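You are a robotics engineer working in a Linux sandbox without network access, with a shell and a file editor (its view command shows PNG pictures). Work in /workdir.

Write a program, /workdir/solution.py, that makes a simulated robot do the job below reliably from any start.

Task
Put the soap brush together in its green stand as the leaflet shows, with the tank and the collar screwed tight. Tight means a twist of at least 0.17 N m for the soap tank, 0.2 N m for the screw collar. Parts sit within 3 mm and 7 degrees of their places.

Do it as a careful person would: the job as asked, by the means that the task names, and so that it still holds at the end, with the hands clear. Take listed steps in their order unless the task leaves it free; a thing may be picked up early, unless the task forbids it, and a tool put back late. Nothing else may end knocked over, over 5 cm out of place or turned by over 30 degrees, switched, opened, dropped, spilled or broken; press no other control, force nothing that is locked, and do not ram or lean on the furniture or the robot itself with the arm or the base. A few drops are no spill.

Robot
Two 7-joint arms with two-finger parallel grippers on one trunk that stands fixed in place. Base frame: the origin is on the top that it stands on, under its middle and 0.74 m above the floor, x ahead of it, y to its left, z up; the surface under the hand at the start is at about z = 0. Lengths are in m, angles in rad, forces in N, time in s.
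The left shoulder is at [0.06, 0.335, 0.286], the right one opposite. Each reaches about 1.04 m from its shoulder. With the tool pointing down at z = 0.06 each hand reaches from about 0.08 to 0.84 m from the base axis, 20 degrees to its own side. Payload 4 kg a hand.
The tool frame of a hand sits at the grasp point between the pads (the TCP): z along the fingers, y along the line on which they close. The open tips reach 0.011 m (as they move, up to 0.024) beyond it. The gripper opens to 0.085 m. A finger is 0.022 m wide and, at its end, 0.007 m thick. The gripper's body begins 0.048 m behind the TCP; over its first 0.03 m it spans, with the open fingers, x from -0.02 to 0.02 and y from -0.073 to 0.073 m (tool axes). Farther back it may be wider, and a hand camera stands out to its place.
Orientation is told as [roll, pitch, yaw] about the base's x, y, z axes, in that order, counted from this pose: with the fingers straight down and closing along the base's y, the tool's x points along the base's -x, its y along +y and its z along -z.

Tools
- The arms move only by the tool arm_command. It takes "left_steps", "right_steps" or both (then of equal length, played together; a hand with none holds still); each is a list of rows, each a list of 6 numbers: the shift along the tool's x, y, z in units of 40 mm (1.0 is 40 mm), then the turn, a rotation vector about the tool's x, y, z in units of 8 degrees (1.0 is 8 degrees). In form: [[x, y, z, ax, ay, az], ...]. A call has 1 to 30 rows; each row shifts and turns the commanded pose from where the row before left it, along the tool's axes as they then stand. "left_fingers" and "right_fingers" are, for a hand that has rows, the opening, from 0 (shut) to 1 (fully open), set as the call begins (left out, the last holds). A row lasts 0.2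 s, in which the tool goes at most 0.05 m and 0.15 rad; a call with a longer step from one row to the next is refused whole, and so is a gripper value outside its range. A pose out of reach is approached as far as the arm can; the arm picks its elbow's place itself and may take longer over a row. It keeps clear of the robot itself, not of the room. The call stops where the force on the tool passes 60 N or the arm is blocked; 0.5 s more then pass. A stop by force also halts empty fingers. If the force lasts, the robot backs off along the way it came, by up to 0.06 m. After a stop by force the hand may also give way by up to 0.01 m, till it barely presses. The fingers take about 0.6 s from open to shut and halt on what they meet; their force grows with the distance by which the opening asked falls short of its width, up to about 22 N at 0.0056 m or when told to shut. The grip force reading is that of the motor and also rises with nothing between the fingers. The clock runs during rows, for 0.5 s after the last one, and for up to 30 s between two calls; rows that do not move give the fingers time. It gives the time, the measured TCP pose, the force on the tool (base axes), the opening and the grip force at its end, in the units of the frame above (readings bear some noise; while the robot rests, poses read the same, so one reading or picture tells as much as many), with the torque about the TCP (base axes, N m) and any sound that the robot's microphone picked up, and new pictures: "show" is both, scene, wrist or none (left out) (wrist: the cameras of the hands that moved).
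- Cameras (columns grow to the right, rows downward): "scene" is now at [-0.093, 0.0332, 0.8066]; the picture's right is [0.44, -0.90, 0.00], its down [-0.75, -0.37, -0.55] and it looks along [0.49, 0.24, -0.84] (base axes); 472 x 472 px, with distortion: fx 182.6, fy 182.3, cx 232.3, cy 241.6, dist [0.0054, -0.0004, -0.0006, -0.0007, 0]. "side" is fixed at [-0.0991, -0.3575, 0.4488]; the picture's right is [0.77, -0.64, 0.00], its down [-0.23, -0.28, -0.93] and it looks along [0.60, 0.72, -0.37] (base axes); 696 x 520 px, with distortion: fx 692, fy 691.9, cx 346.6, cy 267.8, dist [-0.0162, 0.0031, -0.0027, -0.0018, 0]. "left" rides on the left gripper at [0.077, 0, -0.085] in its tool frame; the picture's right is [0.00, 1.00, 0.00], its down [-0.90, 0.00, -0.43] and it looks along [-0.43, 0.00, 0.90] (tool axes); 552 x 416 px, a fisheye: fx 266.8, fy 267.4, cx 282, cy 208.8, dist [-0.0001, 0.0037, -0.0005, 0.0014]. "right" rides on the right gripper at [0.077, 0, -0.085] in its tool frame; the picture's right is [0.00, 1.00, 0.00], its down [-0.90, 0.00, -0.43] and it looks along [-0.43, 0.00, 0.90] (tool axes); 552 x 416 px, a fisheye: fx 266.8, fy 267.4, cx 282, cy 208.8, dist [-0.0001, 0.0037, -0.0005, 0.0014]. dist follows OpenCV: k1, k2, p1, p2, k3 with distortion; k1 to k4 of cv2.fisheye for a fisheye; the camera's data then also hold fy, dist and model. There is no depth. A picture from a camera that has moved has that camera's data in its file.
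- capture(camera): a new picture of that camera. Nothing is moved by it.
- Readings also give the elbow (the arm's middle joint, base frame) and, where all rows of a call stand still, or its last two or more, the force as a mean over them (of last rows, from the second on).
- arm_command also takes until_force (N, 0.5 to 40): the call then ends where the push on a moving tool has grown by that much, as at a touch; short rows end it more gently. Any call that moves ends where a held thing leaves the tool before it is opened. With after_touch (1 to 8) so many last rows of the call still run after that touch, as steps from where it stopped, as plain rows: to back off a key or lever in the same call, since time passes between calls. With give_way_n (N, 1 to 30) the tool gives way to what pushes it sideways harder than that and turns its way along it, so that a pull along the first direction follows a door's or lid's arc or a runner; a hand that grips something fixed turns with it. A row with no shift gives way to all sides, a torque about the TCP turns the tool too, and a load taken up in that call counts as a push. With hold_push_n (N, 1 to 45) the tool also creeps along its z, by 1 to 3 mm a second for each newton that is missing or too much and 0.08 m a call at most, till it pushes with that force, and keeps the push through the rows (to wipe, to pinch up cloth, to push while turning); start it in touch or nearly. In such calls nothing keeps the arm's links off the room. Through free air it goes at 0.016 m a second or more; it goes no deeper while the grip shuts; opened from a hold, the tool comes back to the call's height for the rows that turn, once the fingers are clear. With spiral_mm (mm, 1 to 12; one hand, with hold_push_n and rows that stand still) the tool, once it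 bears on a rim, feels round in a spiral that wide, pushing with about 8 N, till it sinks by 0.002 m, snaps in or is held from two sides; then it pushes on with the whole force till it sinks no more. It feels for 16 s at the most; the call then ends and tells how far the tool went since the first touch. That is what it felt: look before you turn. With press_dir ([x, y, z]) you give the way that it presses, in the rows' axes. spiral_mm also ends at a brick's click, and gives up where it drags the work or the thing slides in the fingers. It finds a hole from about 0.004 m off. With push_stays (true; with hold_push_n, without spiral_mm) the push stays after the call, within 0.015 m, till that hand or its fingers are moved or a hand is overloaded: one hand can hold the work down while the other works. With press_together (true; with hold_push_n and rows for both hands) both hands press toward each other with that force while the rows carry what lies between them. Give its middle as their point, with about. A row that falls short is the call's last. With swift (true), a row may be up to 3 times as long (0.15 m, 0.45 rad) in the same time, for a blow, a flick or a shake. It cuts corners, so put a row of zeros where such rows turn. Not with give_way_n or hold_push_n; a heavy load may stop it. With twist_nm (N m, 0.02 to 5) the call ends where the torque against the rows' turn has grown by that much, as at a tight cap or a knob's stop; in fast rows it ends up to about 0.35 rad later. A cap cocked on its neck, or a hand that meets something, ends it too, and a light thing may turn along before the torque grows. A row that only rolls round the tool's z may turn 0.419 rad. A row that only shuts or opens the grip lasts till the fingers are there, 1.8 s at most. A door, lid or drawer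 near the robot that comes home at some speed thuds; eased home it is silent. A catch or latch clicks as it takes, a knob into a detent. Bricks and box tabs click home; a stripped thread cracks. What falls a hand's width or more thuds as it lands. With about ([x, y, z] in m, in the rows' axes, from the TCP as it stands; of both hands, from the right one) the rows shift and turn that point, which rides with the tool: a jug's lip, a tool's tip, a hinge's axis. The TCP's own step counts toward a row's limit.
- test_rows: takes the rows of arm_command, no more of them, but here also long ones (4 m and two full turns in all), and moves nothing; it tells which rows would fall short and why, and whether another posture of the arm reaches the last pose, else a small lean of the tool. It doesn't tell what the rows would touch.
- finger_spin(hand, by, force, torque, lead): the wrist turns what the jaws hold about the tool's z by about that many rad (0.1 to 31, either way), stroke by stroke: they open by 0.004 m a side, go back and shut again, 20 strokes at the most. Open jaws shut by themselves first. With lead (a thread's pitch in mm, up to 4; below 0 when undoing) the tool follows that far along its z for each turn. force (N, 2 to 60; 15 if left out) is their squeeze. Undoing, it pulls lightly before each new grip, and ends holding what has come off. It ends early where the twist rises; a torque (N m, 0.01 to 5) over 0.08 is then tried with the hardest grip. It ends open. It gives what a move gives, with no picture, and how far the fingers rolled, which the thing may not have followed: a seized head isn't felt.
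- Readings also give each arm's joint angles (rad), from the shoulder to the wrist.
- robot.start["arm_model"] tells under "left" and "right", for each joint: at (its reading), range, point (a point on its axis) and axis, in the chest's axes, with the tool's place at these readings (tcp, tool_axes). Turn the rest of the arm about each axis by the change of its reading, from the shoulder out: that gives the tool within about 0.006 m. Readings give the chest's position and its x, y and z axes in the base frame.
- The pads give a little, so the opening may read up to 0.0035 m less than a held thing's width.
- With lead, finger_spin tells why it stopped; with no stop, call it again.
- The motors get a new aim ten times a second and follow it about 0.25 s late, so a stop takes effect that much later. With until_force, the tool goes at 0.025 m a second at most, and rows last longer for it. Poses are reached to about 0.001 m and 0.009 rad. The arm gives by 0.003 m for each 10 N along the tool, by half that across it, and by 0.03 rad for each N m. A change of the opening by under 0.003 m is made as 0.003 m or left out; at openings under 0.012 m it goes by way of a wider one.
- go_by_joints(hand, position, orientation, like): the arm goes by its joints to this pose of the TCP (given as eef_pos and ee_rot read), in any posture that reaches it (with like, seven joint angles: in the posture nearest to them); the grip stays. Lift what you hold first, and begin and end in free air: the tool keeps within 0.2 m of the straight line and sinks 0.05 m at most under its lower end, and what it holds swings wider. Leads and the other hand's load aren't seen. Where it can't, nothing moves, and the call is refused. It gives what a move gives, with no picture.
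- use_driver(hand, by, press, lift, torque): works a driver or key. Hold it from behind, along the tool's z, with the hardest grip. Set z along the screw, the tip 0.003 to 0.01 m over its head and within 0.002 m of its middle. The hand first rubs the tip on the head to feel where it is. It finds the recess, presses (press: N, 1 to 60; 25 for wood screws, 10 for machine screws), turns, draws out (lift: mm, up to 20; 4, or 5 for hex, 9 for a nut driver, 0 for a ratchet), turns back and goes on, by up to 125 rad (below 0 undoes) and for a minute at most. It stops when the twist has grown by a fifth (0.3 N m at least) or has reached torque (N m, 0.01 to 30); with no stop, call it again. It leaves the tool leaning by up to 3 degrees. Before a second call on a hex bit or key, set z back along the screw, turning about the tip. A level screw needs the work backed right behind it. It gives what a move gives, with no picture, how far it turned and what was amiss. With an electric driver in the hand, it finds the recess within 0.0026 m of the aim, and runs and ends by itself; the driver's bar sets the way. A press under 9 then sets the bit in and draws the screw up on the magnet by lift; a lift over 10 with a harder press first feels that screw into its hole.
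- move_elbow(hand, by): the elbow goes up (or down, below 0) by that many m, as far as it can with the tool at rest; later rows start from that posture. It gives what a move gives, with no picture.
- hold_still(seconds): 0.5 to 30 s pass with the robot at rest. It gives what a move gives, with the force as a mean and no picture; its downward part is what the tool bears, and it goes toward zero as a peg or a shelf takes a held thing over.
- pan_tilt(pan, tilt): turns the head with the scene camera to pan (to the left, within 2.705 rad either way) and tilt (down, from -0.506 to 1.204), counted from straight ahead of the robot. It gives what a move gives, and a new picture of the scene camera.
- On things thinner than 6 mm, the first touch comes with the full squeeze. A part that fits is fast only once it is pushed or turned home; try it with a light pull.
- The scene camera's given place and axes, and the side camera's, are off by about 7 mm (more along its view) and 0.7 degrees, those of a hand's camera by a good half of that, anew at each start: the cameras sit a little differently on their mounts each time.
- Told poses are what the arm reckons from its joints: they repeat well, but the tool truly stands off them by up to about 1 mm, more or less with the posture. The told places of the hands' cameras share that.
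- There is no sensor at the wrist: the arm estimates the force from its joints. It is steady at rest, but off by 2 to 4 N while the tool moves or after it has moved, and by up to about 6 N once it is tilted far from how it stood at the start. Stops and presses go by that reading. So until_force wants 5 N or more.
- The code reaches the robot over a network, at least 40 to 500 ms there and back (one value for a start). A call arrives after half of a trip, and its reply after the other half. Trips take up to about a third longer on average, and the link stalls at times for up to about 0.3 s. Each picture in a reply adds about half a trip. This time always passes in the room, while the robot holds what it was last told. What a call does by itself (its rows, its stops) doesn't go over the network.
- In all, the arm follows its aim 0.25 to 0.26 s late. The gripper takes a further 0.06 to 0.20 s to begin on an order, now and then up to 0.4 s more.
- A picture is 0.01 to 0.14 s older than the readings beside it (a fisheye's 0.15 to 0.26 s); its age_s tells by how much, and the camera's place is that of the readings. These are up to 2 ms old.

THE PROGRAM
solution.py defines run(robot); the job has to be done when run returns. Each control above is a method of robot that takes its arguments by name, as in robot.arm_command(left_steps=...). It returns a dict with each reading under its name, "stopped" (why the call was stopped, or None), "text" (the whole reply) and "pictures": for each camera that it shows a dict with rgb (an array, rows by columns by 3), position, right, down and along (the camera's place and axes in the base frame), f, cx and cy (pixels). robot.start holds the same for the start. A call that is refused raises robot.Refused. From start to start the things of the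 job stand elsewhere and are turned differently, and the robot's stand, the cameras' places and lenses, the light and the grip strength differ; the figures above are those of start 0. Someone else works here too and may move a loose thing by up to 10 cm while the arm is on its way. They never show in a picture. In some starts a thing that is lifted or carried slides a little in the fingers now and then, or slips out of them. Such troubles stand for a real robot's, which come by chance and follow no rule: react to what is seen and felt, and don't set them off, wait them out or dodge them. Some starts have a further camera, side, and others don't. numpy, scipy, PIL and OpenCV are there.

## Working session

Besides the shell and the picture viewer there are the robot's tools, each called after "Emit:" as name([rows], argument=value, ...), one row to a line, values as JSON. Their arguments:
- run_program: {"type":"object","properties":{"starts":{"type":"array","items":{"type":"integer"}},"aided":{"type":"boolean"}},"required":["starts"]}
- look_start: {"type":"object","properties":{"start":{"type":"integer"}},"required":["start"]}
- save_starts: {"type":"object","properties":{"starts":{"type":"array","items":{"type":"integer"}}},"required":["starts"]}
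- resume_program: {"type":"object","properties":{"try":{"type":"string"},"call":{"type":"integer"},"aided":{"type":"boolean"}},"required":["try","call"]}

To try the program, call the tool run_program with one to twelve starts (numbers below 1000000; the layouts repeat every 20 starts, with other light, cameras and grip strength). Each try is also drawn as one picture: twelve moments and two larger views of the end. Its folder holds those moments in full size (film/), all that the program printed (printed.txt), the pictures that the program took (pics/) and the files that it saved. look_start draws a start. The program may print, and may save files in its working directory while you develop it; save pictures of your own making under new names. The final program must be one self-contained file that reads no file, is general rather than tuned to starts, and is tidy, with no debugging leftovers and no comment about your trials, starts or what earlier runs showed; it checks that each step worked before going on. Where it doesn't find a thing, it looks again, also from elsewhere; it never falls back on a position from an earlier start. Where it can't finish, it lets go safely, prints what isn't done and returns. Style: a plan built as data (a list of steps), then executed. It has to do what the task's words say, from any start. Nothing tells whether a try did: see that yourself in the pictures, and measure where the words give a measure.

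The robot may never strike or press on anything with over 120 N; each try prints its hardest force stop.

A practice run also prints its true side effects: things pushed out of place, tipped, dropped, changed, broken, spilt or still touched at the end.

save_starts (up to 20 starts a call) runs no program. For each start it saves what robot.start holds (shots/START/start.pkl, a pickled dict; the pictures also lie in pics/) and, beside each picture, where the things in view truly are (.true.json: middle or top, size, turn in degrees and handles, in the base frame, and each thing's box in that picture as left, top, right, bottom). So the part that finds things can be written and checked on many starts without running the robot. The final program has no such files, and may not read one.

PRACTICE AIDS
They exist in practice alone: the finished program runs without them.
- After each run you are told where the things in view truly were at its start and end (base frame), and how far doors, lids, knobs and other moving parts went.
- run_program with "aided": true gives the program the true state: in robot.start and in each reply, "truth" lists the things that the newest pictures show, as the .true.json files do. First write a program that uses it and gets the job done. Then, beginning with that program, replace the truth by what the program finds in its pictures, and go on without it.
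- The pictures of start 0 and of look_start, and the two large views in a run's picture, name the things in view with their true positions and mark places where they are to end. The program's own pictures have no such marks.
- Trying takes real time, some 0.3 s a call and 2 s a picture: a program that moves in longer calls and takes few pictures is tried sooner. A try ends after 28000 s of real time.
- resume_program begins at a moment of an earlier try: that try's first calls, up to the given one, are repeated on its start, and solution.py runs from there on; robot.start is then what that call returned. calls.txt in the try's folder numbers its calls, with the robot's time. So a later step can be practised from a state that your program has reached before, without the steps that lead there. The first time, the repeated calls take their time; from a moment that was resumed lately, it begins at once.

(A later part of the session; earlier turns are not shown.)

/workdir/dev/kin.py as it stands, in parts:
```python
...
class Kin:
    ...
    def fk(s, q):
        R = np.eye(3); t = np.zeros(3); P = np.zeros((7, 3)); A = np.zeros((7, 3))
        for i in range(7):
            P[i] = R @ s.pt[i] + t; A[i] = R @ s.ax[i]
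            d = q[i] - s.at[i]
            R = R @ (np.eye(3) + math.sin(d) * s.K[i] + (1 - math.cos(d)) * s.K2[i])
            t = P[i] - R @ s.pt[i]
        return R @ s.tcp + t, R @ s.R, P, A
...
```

```bash
cd /workdir && cat runs/019_start3/printed.txt | cut -c1-250; tail -1 runs/019_start3/calls.txt
```

```text
press [0.3652, 0.136, 0.1097] [0.0, -0.003, 2.604] F [-2.3, 1.1, 12.6] T 0.13 0.0439 0.475 0.3 [('stand', 0.0, 128.0), (' head', 0.006, 68.0), (' tank', 0.034, 59.0), ('ollar', 0.084, 77.0), ('utton', 0.086, -63.0)] []
turn [0.3657, 0.1367, 0.1097] [-0.005, -0.002, 1.77] F [-0.4, 1.9, 12.9] T -0.04 0.0439 0.22 0.951 [('stand', 0.0, 128.0), (' head', 0.006, 67.0), (' tank', 0.034, 58.0), ('ollar', 0.083, 30.0), ('utton', 0.086, -63.0)] []
turn [0.3667, 0.136, 0.1091] [-0.004, -0.005, 0.925] F [0.2, -1.1, 12.3] T 0.15 0.0439 -0.04 1.618 [('stand', 0.0, 128.0), (' head', 0.006, 67.0), (' tank', 0.034, 58.0), ('ollar', 0.083, -19.0), ('utton', 0.086, -64.0)] []
turn [0.3668, 0.1352, 0.1088] [-0.005, -0.007, 0.091] F [0.9, -1.4, 11.2] T 0.23 0.0439 -0.302 2.271 [('stand', 0.0, 128.0), (' head', 0.006, 66.0), (' tank', 0.034, 57.0), ('ollar', 0.082, -67.0), ('utton', 0.086, -65.0)] []
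ease [0.3663, 0.1352, 0.109] [0.0, -0.005, 0.091] F [2.1, -1.4, 4.3] T 0.18 0.0439 -0.302 2.267 [('stand', 0.0, 128.0), (' head', 0.006, 66.0), (' tank', 0.034, 57.0), ('ollar', 0.083, -67.0), ('utton', 0.086, -65.0)] []
open [0.3661, 0.1354, 0.1088] [-0.002, -0.005, 0.091] F [-0.1, -0.8, 0.7] T 0.19 0.0597 -0.302 2.269 [('stand', 0.0, 128.0), (' head', 0.006, 66.0), (' tank', 0.034, 57.0), ('ollar', 0.083, -67.0), ('utton', 0.086, -65.0)] []
back [0.3648, 0.1361, 0.1075] [-0.003, 0.005, 2.601] F [-0.5, -0.9, -0.7] T 0.11 0.0597 1.428 1.012 [('stand', 0.0, 128.0), (' head', 0.006, 66.0), (' tank', 0.034, 57.0), ('ollar', 0.083, -67.0), ('utton', 0.086, -65.0)] []
elbow [0.3648, 0.1365, 0.107] [-0.003, 0.0, 2.602] F [-1.4, 0.0, 0.1] T 0.1 0.0597 0.766 0.513 [('stand', 0.0, 128.0), (' head', 0.006, 66.0), (' tank', 0.034, 57.0), ('ollar', 0.083, -67.0), ('utton', 0.086, -65.0)] []
shut [0.3645, 0.1358, 0.1096] [-0.005, 0.0, 2.602] F [-0.7, 0.0, -0.5] T 0.05 0.0432 0.771 0.504 [('stand', 0.0, 128.0), (' head', 0.006, 66.0), (' tank', 0.034, 57.0), ('ollar', 0.083, -67.0), ('utton', 0.086, -65.0)] []
press [0.3653, 0.1357, 0.1092] [-0.003, 0.002, 2.602] F [-2.7, -0.3, 11.6] T 0.06 0.0432 0.768 0.508 [('stand', 0.0, 128.0), (' head', 0.006, 66.0), (' tank', 0.034, 57.0), ('ollar', 0.082, -67.0), ('utton', 0.086, -65.0)] []
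turn [0.3658, 0.1358, 0.1088] [-0.004, 0.007, 1.77] F [-0.4, -0.1, 10.2] T 0.04 0.0432 0.492 1.159 [('stand', 0.0, 128.0), (' head', 0.006, 65.0), (' tank', 0.034, 56.0), ('ollar', 0.082, -114.0), ('utton', 0.086, -65.0)] []
turn [0.3665, 0.1352, 0.1086] [-0.005, 0.0, 0.925] F [0.6, 0.7, 11.9] T 0.04 0.0432 0.222 1.812 [('stand', 0.0, 128.0), (' head', 0.006, 64.0), (' tank', 0.034, 55.0), ('ollar', 0.082, -163.0), ('utton', 0.086, -66.0)] []
turn [0.3667, 0.1349, 0.1083] [-0.006, -0.003, 0.091] F [1.6, 0.0, 11.3] T 0.05 0.0432 -0.047 2.461 [('stand', 0.0, 128.0), (' head', 0.006, 64.0), (' tank', 0.034, 55.0), ('ollar', 0.082, 150.0), ('utton', 0.086, -67.0)] []
ease [0.3663, 0.1353, 0.1084] [-0.007, -0.005, 0.091] F [1.4, 0.5, 5.1] T 0.01 0.0432 -0.051 2.461 [('stand', 0.0, 128.0), (' head', 0.006, 64.0), (' tank', 0.034, 55.0), ('ollar', 0.082, 150.0), ('utton', 0.086, -67.0)] []
open [0.3663, 0.1353, 0.1085] [-0.009, -0.005, 0.091] F [1.0, 0.5, 0.5] T 0.03 0.0597 -0.051 2.461 [('stand', 0.0, 128.0), (' head', 0.006, 64.0), (' tank', 0.034, 55.0), ('ollar', 0.082, 150.0), ('utton', 0.086, -67.0)] []
back [0.365, 0.1357, 0.1062] [0.0, 0.004, 2.606] F [1.6, 0.4, 1.7] T 0.02 0.0597 1.279 0.909 [('stand', 0.0, 128.0), (' head', 0.006, 64.0), (' tank', 0.034, 55.0), ('ollar', 0.082, 150.0), ('utton', 0.086, -67.0)] []
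elbow [0.3652, 0.1357, 0.1063] [0.002, 0.004, 2.6] F [0.1, -0.8, 1.3] T -0.04 0.0597 0.367 0.239 [('stand', 0.0, 128.0), (' head', 0.006, 64.0), (' tank', 0.034, 55.0), ('ollar', 0.082, 150.0), ('utton', 0.086, -67.0)] []
shut [0.365, 0.1361, 0.1084] [-0.005, -0.004, 2.6] F [-0.1, -0.3, 0.4] T -0.09 0.0439 0.375 0.225 [('stand', 0.0, 128.0), (' head', 0.006, 64.0), (' tank', 0.034, 55.0), ('ollar', 0.082, 150.0), ('utton', 0.086, -67.0)] []
press [0.3654, 0.136, 0.1081] [-0.005, 0.0, 2.6] F [-1.0, 0.0, 11.2] T -0.12 0.0439 0.374 0.227 [('stand', 0.0, 128.0), (' head', 0.006, 64.0), (' tank', 0.034, 55.0), ('ollar', 0.081, 150.0), ('utton', 0.086, -67.0)] []
turn [0.3662, 0.1361, 0.108] [-0.007, 0.004, 1.766] F [-0.8, -0.3, 13.9] T 0.13 0.0439 0.115 0.89 [('stand', 0.0, 128.0), (' head', 0.006, 63.0), (' tank', 0.034, 54.0), ('ollar', 0.081, 102.0), ('utton', 0.086, -67.0)] []
turn [0.367, 0.1355, 0.1077] [-0.007, -0.002, 0.925] F [1.4, 0.5, 9.2] T 0.01 0.0439 -0.141 1.55 [('stand', 0.0, 128.0), (' head', 0.006, 63.0), (' tank', 0.034, 54.0), ('ollar', 0.081, 54.0), ('utton', 0.086, -68.0)] []
turn [0.3668, 0.1342, 0.1072] [-0.004, -0.003, 0.092] F [1.2, 0.5, 11.5] T 0.04 0.0439 -0.398 2.197 [('stand', 0.0, 128.0), (' head', 0.006, 62.0), (' tank', 0.034, 53.0), ('ollar', 0.08, 6.0), ('utton', 0.086, -68.0)] []
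ease [0.3662, 0.1347, 0.1074] [-0.007, -0.002, 0.093] F [1.6, 0.8, 6.4] T 0.05 0.0439 -0.401 2.201 [('stand', 0.0, 128.0), (' head', 0.006, 62.0), (' tank', 0.034, 53.0), ('ollar', 0.081, 6.0), ('utton', 0.086, -68.0)] []
open [0.3661, 0.1347, 0.1075] [-0.007, -0.002, 0.093] F [-0.4, 1.0, 0.9] T 0.01 0.0601 -0.401 2.201 [('stand', 0.0, 128.0), (' head', 0.006, 62.0), (' tank', 0.034, 53.0), ('ollar', 0.081, 6.0), ('utton', 0.086, -68.0)] []
back [0.3643, 0.1358, 0.1055] [-0.005, -0.004, 2.599] F [-0.7, -0.5, 0.2] T 0.14 0.0601 1.344 0.953 [('stand', 0.0, 128.0), (' head', 0.006, 62.0), (' tank', 0.034, 53.0), ('ollar', 0.081, 6.0), ('utton', 0.086, -68.0)] []
elbow [0.365, 0.1367, 0.1056] [-0.001, -0.005, 2.599] F [0.0, -1.1, 0.6] T 0.13 0.0601 0.55 0.367 [('stand', 0.0, 128.0), (' head', 0.006, 62.0), (' tank', 0.034, 53.0), ('ollar', 0.081, 6.0), ('utton', 0.086, -68.0)] []
shut [0.3652, 0.1353, 0.107] [0.002, 0.002, 2.6] F [-1.1, -1.1, 2.7] T 0.09 0.0436 0.55 0.368 [('stand', 0.0, 128.0), (' head', 0.006, 62.0), (' tank', 0.034, 53.0), ('ollar', 0.081, 6.0), ('utton', 0.086, -68.0)] []
press [0.3653, 0.1351, 0.1068] [0.0, 0.003, 2.6] F [-1.6, -0.1, 12.0] T 0.07 0.0436 0.55 0.365 [('stand', 0.0, 128.0), (' head', 0.006, 62.0), (' tank', 0.034, 53.0), ('ollar', 0.081, 6.0), ('utton', 0.086, -68.0)] []
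turn [0.3654, 0.1351, 0.1065] [-0.003, 0.007, 1.761] F [-1.0, -1.2, 10.1] T -0.02 0.0436 0.283 1.023 [('stand', 0.0, 128.0), (' head', 0.006, 61.0), (' tank', 0.034, 52.0), ('ollar', 0.08, -42.0), ('utton', 0.086, -68.0)] []
turn [0.3659, 0.1349, 0.1063] [-0.003, 0.0, 0.923] F [-1.7, 1.4, 12.1] T 0.04 0.0436 0.023 1.67 [('stand', 0.0, 128.0), (' head', 0.006, 61.0), (' tank', 0.034, 52.0), ('ollar', 0.08, -90.0), ('utton', 0.086, -69.0)] []
turn [0.3661, 0.1346, 0.1059] [-0.003, -0.002, 0.089] F [-1.5, 2.2, 12.6] T 0.29 0.0436 -0.239 2.318 [('stand', 0.0, 128.0), (' head', 0.006, 60.0), (' tank', 0.034, 51.0), ('ollar', 0.08, -138.0), ('utton', 0.086, -70.0)] []
ease [0.3656, 0.135, 0.1061] [-0.005, -0.005, 0.089] F [-0.8, 1.6, 4.8] T 0.25 0.0436 -0.241 2.316 [('stand', 0.0, 128.0), (' head', 0.006, 60.0), (' tank', 0.034, 51.0), ('ollar', 0.08, -138.0), ('utton', 0.086, -70.0)] []
open [0.3645, 0.1356, 0.1041] [0.003, -0.003, 0.089] F [-0.9, 0.7, 1.3] T 0.23 0.0597 -0.234 2.306 [('stand', 0.0, 128.0), (' head', 0.006, 60.0), (' tank', 0.034, 51.0), ('ollar', 0.08, -138.0), ('utton', 0.086, -70.0)] []
back [0.3645, 0.1351, 0.1044] [0.003, 0.002, 2.604] F [-0.5, 0.2, 0.1] T 0.15 0.0597 1.464 1.047 [('stand', 0.0, 128.0), (' head', 0.006, 60.0), (' tank', 0.034, 51.0), ('ollar', 0.08, -138.0), ('utton', 0.086, -70.0)] []
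elbow [0.3649, 0.1357, 0.1045] [0.003, 0.002, 2.601] F [-0.5, 0.5, -0.5] T 0.01 0.0597 0.916 0.651 [('stand', 0.0, 128.0), (' head', 0.006, 60.0), (' tank', 0.034, 51.0), ('ollar', 0.08, -138.0), ('utton', 0.086, -70.0)] []
shut [0.3644, 0.1361, 0.1063] [-0.003, -0.005, 2.6] F [-0.4, -0.3, 0.0] T 0.02 0.0436 0.927 0.635 [('stand', 0.0, 128.0), (' head', 0.006, 60.0), (' tank', 0.034, 51.0), ('ollar', 0.08, -138.0), ('utton', 0.086, -70.0)] []
press [0.3653, 0.1356, 0.106] [-0.003, -0.005, 2.6] F [-2.8, 0.8, 13.1] T 0.01 0.0436 0.923 0.634 [('stand', 0.0, 128.0), (' head', 0.006, 60.0), (' tank', 0.034, 51.0), ('ollar', 0.079, -138.0), ('utton', 0.086, -70.0)] []
turn [0.3663, 0.136, 0.1056] [-0.003, 0.0, 1.765] F [-0.8, 0.0, 8.7] T -0.08 0.0436 0.648 1.276 [('stand', 0.0, 128.0), (' head', 0.006, 59.0), (' tank', 0.034, 50.0), ('ollar', 0.079, 174.0), ('utton', 0.086, -70.0)] []
turn [0.3669, 0.1352, 0.1053] [-0.005, -0.004, 0.928] F [-0.3, -0.7, 11.7] T 0.11 0.0436 0.37 1.913 [('stand', 0.0, 128.0), (' head', 0.006, 59.0), (' tank', 0.034, 50.0), ('ollar', 0.079, 126.0), ('utton', 0.086, -71.0)] []
turn [0.3674, 0.1344, 0.1049] [-0.003, -0.007, 0.089] F [0.7, 0.9, 12.7] T 0.02 0.0436 0.094 2.555 [('stand', 0.0, 127.0), (' head', 0.006, 58.0), (' tank', 0.034, 49.0), ('ollar', 0.079, 78.0), ('utton', 0.086, -71.0)] []
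ease [0.3671, 0.1349, 0.1051] [-0.005, -0.007, 0.092] F [2.1, -0.7, 4.0] T 0.16 0.0436 0.091 2.553 [('stand', 0.0, 127.0), (' head', 0.006, 59.0), (' tank', 0.034, 50.0), ('ollar', 0.079, 78.0), ('utton', 0.086, -71.0)] []
open [0.3649, 0.1352, 0.1031] [0.003, 0.002, 0.092] F [0.3, 1.0, 0.9] T 0.17 0.0597 0.093 2.55 [('stand', 0.0, 127.0), (' head', 0.006, 59.0), (' tank', 0.034, 50.0), ('ollar', 0.079, 78.0), ('utton', 0.086, -71.0)] []
back [0.3646, 0.135, 0.1035] [-0.003, 0.0, 2.608] F [0.1, 0.3, 0.7] T 0.14 0.0597 0.895 0.62 [('stand', 0.0, 127.0), (' head', 0.006, 59.0), (' tank', 0.034, 50.0), ('ollar', 0.079, 78.0), ('utton', 0.086, -71.0)] []
elbow [0.365, 0.1356, 0.103] [-0.005, 0.0, 2.602] F [-0.7, -1.1, 1.2] T -0.03 0.0597 0.284 0.173 [('stand', 0.0, 127.0), (' head', 0.006, 59.0), (' tank', 0.034, 50.0), ('ollar', 0.079, 78.0), ('utton', 0.086, -71.0)] []
shut [0.365, 0.1366, 0.1053] [0.003, -0.002, 2.604] F [-0.8, -0.3, 0.2] T 0.14 0.0439 0.281 0.183 [('stand', 0.0, 127.0), (' head', 0.006, 59.0), (' tank', 0.034, 50.0), ('ollar', 0.079, 78.0), ('utton', 0.086, -71.0)] []
press [0.3655, 0.136, 0.1047] [0.002, 0.002, 2.602] F [-2.5, 0.3, 13.0] T 0.13 0.0439 0.281 0.182 [('stand', 0.0, 127.0), (' head', 0.006, 59.0), (' tank', 0.034, 50.0), ('ollar', 0.078, 78.0), ('utton', 0.086, -71.0)] []
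turn [0.3667, 0.1361, 0.1047] [-0.009, 0.005, 1.768] F [-0.2, 1.2, 10.0] T -0.07 0.0439 0.031 0.829 [('stand', 0.0, 126.0), (' head', 0.006, 26.0), (' tank', 0.034, 17.0), ('ollar', 0.078, 30.0), ('utton', 0.086, -104.0)] []
turn [0.3679, 0.135, 0.1046] [-0.011, 0.002, 0.926] F [2.0, 1.1, 13.8] T 0.13 0.0439 -0.227 1.492 [('stand', 0.0, 124.0), (' head', 0.006, -22.0), (' tank', 0.034, -31.0), ('ollar', 0.078, -18.0), ('utton', 0.086, -152.0)] []
turn [0.3676, 0.1337, 0.1047] [-0.009, -0.004, 0.091] F [3.3, -0.5, 12.5] T 0.14 0.0439 -0.48 2.135 [('stand', 0.0, 124.0), (' head', 0.006, -70.0), (' tank', 0.034, -79.0), ('ollar', 0.078, -66.0), ('utton', 0.086, 160.0)] []
ease [0.3662, 0.135, 0.1047] [-0.011, 0.0, 0.089] F [3.5, -0.6, 3.5] T 0.04 0.0439 -0.485 2.142 [('stand', 0.0, 124.0), (' head', 0.006, -70.0), (' tank', 0.034, -79.0), ('ollar', 0.079, -66.0), ('utton', 0.086, 160.0)] []
open [0.3661, 0.1349, 0.1048] [-0.009, 0.0, 0.087] F [1.8, 0.1, -0.2] T 0.0 0.0597 -0.485 2.14 [('stand', 0.0, 124.0), (' head', 0.006, -70.0), (' tank', 0.034, -79.0), ('ollar', 0.079, -66.0), ('utton', 0.086, 160.0)] []
back [0.365, 0.136, 0.102] [-0.002, 0.0, 2.597] F [0.5, -0.2, 0.7] T 0.06 0.0597 1.267 0.92 [('stand', 0.0, 124.0), (' head', 0.006, -70.0), (' tank', 0.034, -79.0), ('ollar', 0.079, -66.0), ('utton', 0.086, 160.0)] []
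elbow [0.3652, 0.1363, 0.1024] [0.0, -0.002, 2.597] F [1.0, -0.4, 1.8] T -0.05 0.0597 0.367 0.25 [('stand', 0.0, 124.0), (' head', 0.006, -70.0), (' tank', 0.034, -79.0), ('ollar', 0.079, -66.0), ('utton', 0.086, 160.0)] []
shut [0.3651, 0.1358, 0.1052] [-0.002, -0.002, 2.604] F [0.9, -0.6, 2.8] T 0.0 0.0432 0.372 0.237 [('stand', 0.0, 124.0), (' head', 0.006, -70.0), (' tank', 0.034, -79.0), ('ollar', 0.079, -66.0), ('utton', 0.086, 160.0)] []
292 479.9 s arm_command
```

```bash
mkdir -p /workdir/src && cd /workdir && python - <<'EOF'
import pickle, numpy as np, json
st=pickle.load(open('shots/3/start.pkl','rb'))
print(st.keys())
p=st['pictures']['left']; print({k:(v if k!='rgb' else v.shape) for k,v in p.items()})
p=st['pictures']['scene']; print({k:(v if k!='rgb' else v.shape) for k,v in p.items()})
exec(open('dev/base.py').read()); exec(open('dev/kin.py').read())
for h in ('left','right'):
    K=Kin(st,h); t,R,P,A=K.fk(np.zeros(7)); print(h,np.round(t,4),np.round(R,2).tolist()); print(np.round(np.c_[P,A],4))
EOF
cat runs/018_start3/pics/250_left.json | head -c 1500
```

```text
dict_keys(['stopped', 'text', 'time_s', 'left_eef_pos', 'left_ee_rot', 'left_wrist_force', 'left_torque', 'left_width', 'left_finger_force', 'left_joint angles', 'left_elbow', 'right_eef_pos', 'right_ee_rot', 'right_wrist_force', 'right_torque', 'right_width', 'right_finger_force', 'right_joint angles', 'right_elbow', 'chest position', 'chest axes', 'head pan, tilt', 'pictures', 'arm_model'])
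{'position': array([0.3073, 0.4617, 0.4109]), 'right': array([-2.e-04,  1.e+00, -8.e-04]), 'down': array([9.024e-01, 5.000e-04, 4.309e-01]), 'along': array([ 4.309e-01, -7.000e-04, -9.024e-01]), 'f': 266.8, 'cx': 282.0, 'cy': 208.8, 'fy': 267.4, 'dist': array([-0.0001,  0.0037, -0.0005,  0.0014]), 'model': 'fisheye', 'age_s': 0.241, 'rgb': (416, 552, 3)}
{'position': array([-0.0818,  0.0128,  0.8118]), 'right': array([ 0.1624, -0.9867,  0.    ]), 'down': array([-0.7854, -0.1293, -0.6054]), 'along': array([ 0.5973,  0.0983, -0.7959]), 'f': 217.6, 'cx': 232.3, 'cy': 241.6, 'fy': 217.2, 'dist': array([ 0.0054, -0.0004, -0.0006, -0.0007,  0.    ]), 'model': 'radial', 'age_s': 0.088, 'rgb': (472, 472, 3)}
left [0.0597 0.3287 1.3305] [[-1.0, 0.0, -0.0], [-0.0, -1.0, -0.0], [-0.0, -0.0, 1.0]]
[[ 6.0000e-02  3.2990e-01  1.5750e-01  0.0000e+00  0.0000e+00 -1.0000e+00]
 [ 5.9900e-02  3.3530e-01  2.8580e-01 -5.0000e-04  1.0000e+00  0.0000e+00]
 [ 6.0000e-02  3.4170e-01  4.9630e-01 -0.0000e+00  0.0000e+00  1.0000e+00]
 [ 5.9900e-02  3.3530e-01  7.0660e-01 -4.0000e-04  1.0000e+00 -1.0000e-04]
 [ 5.9800e-02  3.2890e-01  9.1510e-01 -1.0000e-04  1.0000e-04  1.0000e+00]
 [ 5.9900e-02  3.2890e-01  1.0210e+00 -4.0000e-04  1.0000e+00 -0.0000e+00]
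 [ 5.9800e-02  3.2860e-01  1.1885e+00 -1.0000e-04 -0.0000e+00  1.0000e+00]]
right [ 0.0605 -0.3288  1.3305] [[-1.0, 0.0, 0.0], [-0.0, -1.0, 0.0], [0.0, 0.0, 1.0]]
[[ 6.0200e-02 -3.3010e-01  1.5750e-01  0.0000e+00  0.0000e+00  1.0000e+00]
 [ 6.0300e-02 -3.3550e-01  2.8580e-01 -4.0000e-04  1.0000e+00  0.0000e+00]
 [ 6.0200e-02 -3.4190e-01  4.9620e-01  0.0000e+00  1.0000e-04 -1.0000e+00]
 [ 6.0300e-02 -3.3550e-01  7.0660e-01 -4.0000e-04  1.0000e+00 -0.0000e+00]
 [ 6.0200e-02 -3.2910e-01  9.1500e-01 -1.0000e-04 -0.0000e+00 -1.0000e+00]
 [ 6.0300e-02 -3.2890e-01  1.0210e+00 -4.0000e-04  1.0000e+00  0.0000e+00]
 [ 6.0400e-02 -3.2870e-01  1.1884e+00 -1.0000e-04 -0.0000e+00 -1.0000e+00]]
{"position": [0.5126, -0.1672, 0.1713], "right": [-0.5133, -0.8582, 0.0043], "down": [-0.7733, 0.4647, 0.4315], "along": [-0.3723, 0.2181, -0.9021], "f": 266.8, "cx": 282.0, "cy": 208.8, "fy": 267.4, "dist": [-0.0001, 0.0037, -0.0005, 0.0014], "model": "fisheye", "age_s": 0.223}
```

```bash
cd /workdir && cat > src/a_geometry.py <<'EOF'
import math
from dataclasses import dataclass

import cv2
import numpy as np
from scipy import ndimage
from scipy.optimize import least_squares
from scipy.spatial.transform import Rotation

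MM = 0.001
UP = np.array([0.0, 0.0, 1.0])
HANDS = ("left", "right")


class Trouble(Exception):
    """A step cannot be carried out as things stand."""


# ---------------------------------------------------------------- geometry

ZERO_TOOL = np.diag([-1.0, 1.0, -1.0])
FULL_OPENING = 0.085


def axes_from_angles(angles):
    return Rotation.from_euler("xyz", angles).as_matrix() @ ZERO_TOOL


def angles_from_axes(axes):
    return Rotation.from_matrix(axes @ ZERO_TOOL).as_euler("xyz")


def level(heading):
    return np.array([math.cos(heading), math.sin(heading), 0.0])


def tool_axes(heading, tilt=0.0):
    """Fingers down with the camera toward `heading`; `tilt` swings the fingers up toward that side."""
    x = math.cos(tilt) * level(heading) + math.sin(tilt) * UP
    z = math.sin(tilt) * level(heading) - math.cos(tilt) * UP
    return np.column_stack([x, np.cross(z, x), z])


def at(xy, z):
    return np.array([xy[0], xy[1], z], float)


def wrap(angle):
    return (angle + math.pi) % (2 * math.pi) - math.pi


def tip_reach(opening):
    """How far the fingertips stand beyond the TCP; they move on an arc as they close."""
    return math.sqrt(0.0575 ** 2 - (opening / 2 - 0.0057) ** 2) - 0.033


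class Kinematics:
    """Forward and inverse kinematics of one arm, from the robot's own model."""

    def __init__(self, start, hand):
        model = start["arm_model"][hand]
        chest, origin = np.array(start["chest axes"], float).T, np.array(start["chest position"], float)
        self.zero, self.limits = np.array(model["at"]), np.array(model["range"])
        self.points = np.array(model["point"]) @ chest.T + origin
        self.axes = np.array(model["axis"]) @ chest.T
        self.axes /= np.linalg.norm(self.axes, axis=1)[:, None]
        self.cross = [np.cross(np.eye(3), axis) for axis in self.axes]
        self.tcp = chest @ np.array(model["tcp"]) + origin
        self.tool = Rotation.from_matrix(chest @ np.array(model["tool_axes"]).T).as_matrix()
        tcp, _, joints, _ = self.forward(np.zeros(7))
        self.shoulder = joints[1]
        self.upper, self.fore, self.hand = np.diff([joints[1, 2], joints[3, 2], joints[5, 2], tcp[2]])

    def forward(self, q):
        """TCP, tool axes, and a point and the axis of every joint."""
        turn, shift = np.eye(3), np.zeros(3)
        joints, axes = np.zeros((7, 3)), np.zeros((7, 3))
        for i, (angle, k) in enumerate(zip(q - self.zero, self.cross)):
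            joints[i], axes[i] = turn @ self.points[i] + shift, turn @ self.axes[i]
            turn = turn @ (np.eye(3) + math.sin(angle) * k + (1 - math.cos(angle)) * k @ k)
            shift = joints[i] - turn @ self.points[i]
        return turn @ self.tcp + shift, turn @ self.tool, joints, axes

    def margin(self, q):
        return min((q - self.limits[:, 0]).min(), (self.limits[:, 1] - q).min())

    def refine(self, position, axes, q):
        """The posture next to q, with the same elbow roll, that gives the pose; None if there is none."""
        q, free = np.array(q, float), [0, 1, 3, 4, 5, 6]
        for _ in range(12):
            tcp, tool, joints, directions = self.forward(q)
            error = np.r_[position - tcp, 0.15 * np.cross(tool.T, axes.T).sum(axis=0)]
            if np.linalg.norm(error) < 2e-4:
                return q
            jacobian = np.vstack([np.cross(directions, tcp - joints).T, 0.3 * directions.T])[:, free]
            step = jacobian.T @ np.linalg.solve(jacobian @ jacobian.T + 2e-5 * np.eye(6), error)
            q[free] += step * min(1.0, 0.4 / np.abs(step).max())
        return None

    def postures(self, position, axes):
        """Elbow-up postures for a pose, the one with the least wrist roll first."""
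        wrist = position - self.hand * axes[:, 2] - self.shoulder
        bend = (wrist @ wrist - self.upper ** 2 - self.fore ** 2) / (2 * self.upper * self.fore)
        if abs(bend) >= 1:
            return []
        q = np.zeros(7)
        q[0] = math.atan2(wrist[1], wrist[0]) * np.sign(self.axes[0, 2])
        q[3] = math.acos(bend)
        q[1] = math.atan2(math.hypot(*wrist[:2]), wrist[2]) - math.atan2(
            self.fore * math.sin(q[3]), self.upper + self.fore * bend)
        _, tool, _, directions = self.forward(q)
        m = tool.T @ axes
        signs = np.sign([directions[4] @ tool[:, 2], directions[5] @ tool[:, 1], directions[6] @ tool[:, 2]])
        roll, pitch = math.atan2(m[1, 2], m[0, 2]), math.acos(np.clip(m[2, 2], -1, 1))
        spin = math.atan2(m[2, 1], -m[2, 0])
        found = []
        for wrist_angles in ([roll, pitch, spin], [roll + math.pi, -pitch, spin + math.pi]):
            q[4:] = wrap(signs * wrist_angles)
            solved = self.refine(position, axes, q) if self.margin(q) > -0.05 else None
            if solved is not None and self.margin(solved) > 0.03:
                found.append(solved)
        return sorted(found, key=lambda posture: abs(posture[4]))
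EOF
cat > t4.py <<'EOF'
exec(open('src/a_geometry.py').read())
import pickle,time
st = pickle.load(open('shots/3/start.pkl','rb'))
for h in HANDS:
    K=Kinematics(st,h); print(K.upper,K.fore,K.hand,K.shoulder)
    t=time.time()
    for hd in np.arange(-3,3.1,1.0):
        print(h,hd,[np.round(q,2).tolist() for q in K.postures(np.array([0.36,0.1,0.1]),tool_axes(hd))])
        print('     side',[np.round(q,2).tolist() for q in K.postures(np.array([0.36,0.1,0.042]),tool_axes(hd,1.19))])
    print(time.time()-t)
EOF
python t4.py
```

```text
0.42081010261365487 0.3144072102368327 0.30950004127135866 [0.05992847 0.33529507 0.2858    ]
left -3.0 [[0.65, 0.47, 0.0, 2.03, 0.0, 0.64, 2.35]]
     side [[0.31, 1.31, 0.0, 1.11, -0.44, 1.85, 2.84], [0.31, 1.31, 0.0, 1.11, 2.71, -1.85, -0.31]]
left -2.0 [[0.65, 0.47, 0.0, 2.03, 0.0, 0.64, 1.35]]
     side [[-0.08, 1.12, 0.0, 1.89, -1.02, 1.26, 3.02], [-0.08, 1.12, 0.0, 1.89, 2.12, -1.26, -0.12]]
left -1.0 [[0.65, 0.47, 0.0, 2.03, 0.0, 0.64, 0.35]]
     side []
left 0.0 [[0.65, 0.47, 0.0, 2.03, 0.0, 0.64, -0.65]]
     side [[1.51, 1.24, 0.0, 2.47, -1.31, -1.28, -0.59], [1.51, 1.24, 0.0, 2.46, 1.83, 1.28, 2.56]]
left 1.0 [[0.65, 0.47, 0.0, 2.03, 0.0, 0.64, -1.65]]
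     side [[1.27, 1.16, 0.0, 1.63, 0.8, 1.43, -2.87], [1.27, 1.16, 0.0, 1.63, -2.34, -1.42, 0.27]]
left 2.0 [[0.65, 0.47, 0.0, 2.03, 0.0, 0.64, -2.65]]
     side [[0.86, 1.37, 0.0, 0.93, 0.29, 2.0, -2.91], [0.86, 1.37, 0.0, 0.93, -2.86, -2.0, 0.23]]
left 3.0 [[0.65, 0.47, 0.0, 2.03, 0.0, 0.64, 2.63]]
     side [[0.43, 1.37, 0.0, 0.94, -0.29, 1.99, 2.91], [0.43, 1.37, 0.0, 0.94, 2.85, -1.99, -0.23]]
0.006464719772338867
0.42079273351922813 0.31438653964854013 0.3095000320598549 [ 0.06027291 -0.33545729  0.2858    ]
right -3.0 [[0.96, 0.72, 0.0, 1.52, 0.0, 0.91, 2.32]]
     side []
right -2.0 [[0.96, 0.72, 0.0, 1.52, 0.0, 0.91, -2.96]]
     side []
right -1.0 [[0.96, 0.72, 0.0, 1.52, 0.0, 0.91, -1.96]]
     side [[1.36, 1.49, 0.0, 0.63, 0.78, 1.95, -2.44], [1.36, 1.49, 0.0, 0.64, -2.36, -1.94, 0.7]]
right 0.0 [[0.96, 0.72, 0.0, 1.52, 0.0, 0.91, -0.96]]
     side [[1.54, 1.12, 0.0, 1.85, 1.54, 1.19, -2.97], [1.54, 1.12, 0.0, 1.86, -1.6, -1.19, 0.17]]
right 1.0 [[0.96, 0.72, 0.0, 1.52, 0.0, 0.91, 0.04]]
     side [[0.91, 1.22, 0.0, 2.45, 0.08, -1.72, 0.04]]
right 2.0 [[0.96, 0.72, 0.0, 1.52, 0.0, 0.91, 1.04]]
     side [[0.38, 1.14, 0.0, 1.78, -1.43, 1.21, 2.9], [0.38, 1.13, 0.0, 1.78, 1.71, -1.21, -0.24]]
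right 3.0 [[0.96, 0.72, 0.0, 1.52, 0.0, 0.91, 2.04]]
     side []
0.005614280700683594
```

```bash
cd /workdir && cat > dev/survey.py <<'EOF'
import pickle
def run(robot):
    K = {h: Kinematics(robot.start, h) for h in HANDS}
    state = {'o': robot.start}
    def go(h, p, heading, tilt=0.):
        q1 = K[h].postures(np.array(p, float), tool_axes(heading, tilt))[0]
        q0 = np.array(state['o'][h + '_joint angles'])
        n = max(1, math.ceil(np.abs((q1 - q0)[:6]).max() / 0.8))
        for t in np.linspace(0, 1, n + 1)[1:]:
            q = q0 + (q1 - q0) * t; pp, R, _, _ = K[h].forward(q)
            if t == 1: pp, R = np.array(p, float), tool_axes(heading, tilt)
            state['o'] = o = robot.go_by_joints(hand=h, position=pp.tolist(), orientation=angles_from_axes(R).tolist(), like=q.tolist())
        print(h, p, heading, np.round((np.array(o[h + '_eef_pos']) - p) * 1000, 1), np.round(np.array(o[h + '_joint angles']) - q1, 2), o['time_s'], o['stopped'])
    shots = []
    def snap(h):
        o = robot.capture(camera=h)
        shots.append(dict(hand=h, pic=o['pictures'][h], truth=o.get('truth'), pos=state['o'].get(h + '_eef_pos'), rot=state['o'].get(h + '_ee_rot')))
    go('left', [0.29, 0.61, 0.34], 0.87)
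    go('right', [0.5, -0.12, 0.33], 0.0); snap('right')
    go('right', [0.32, -0.05, 0.30], -0.9); snap('right')
    go('right', [0.33, 0.10, 0.30], 1.57); snap('right')
    go('right', [0.25, 0.05, 0.30], 2.9); snap('right')
    go('right', [0.355, -0.54, 0.34], -0.6)
    snap('scene')
    go('left', [0.5, 0.36, 0.33], 0.0); snap('left')
    go('left', [0.36, 0.33, 0.30], 1.3); snap('left')
    go('left', [0.5, 0.12, 0.33], 0.0); snap('left')
    go('left', [0.33, 0.17, 0.30], -1.57); snap('left')
    pickle.dump(shots, open('survey.pkl', 'wb'))
EOF
cat src/a_geometry.py dev/survey.py > solution.py
```

```text
(no output)
```

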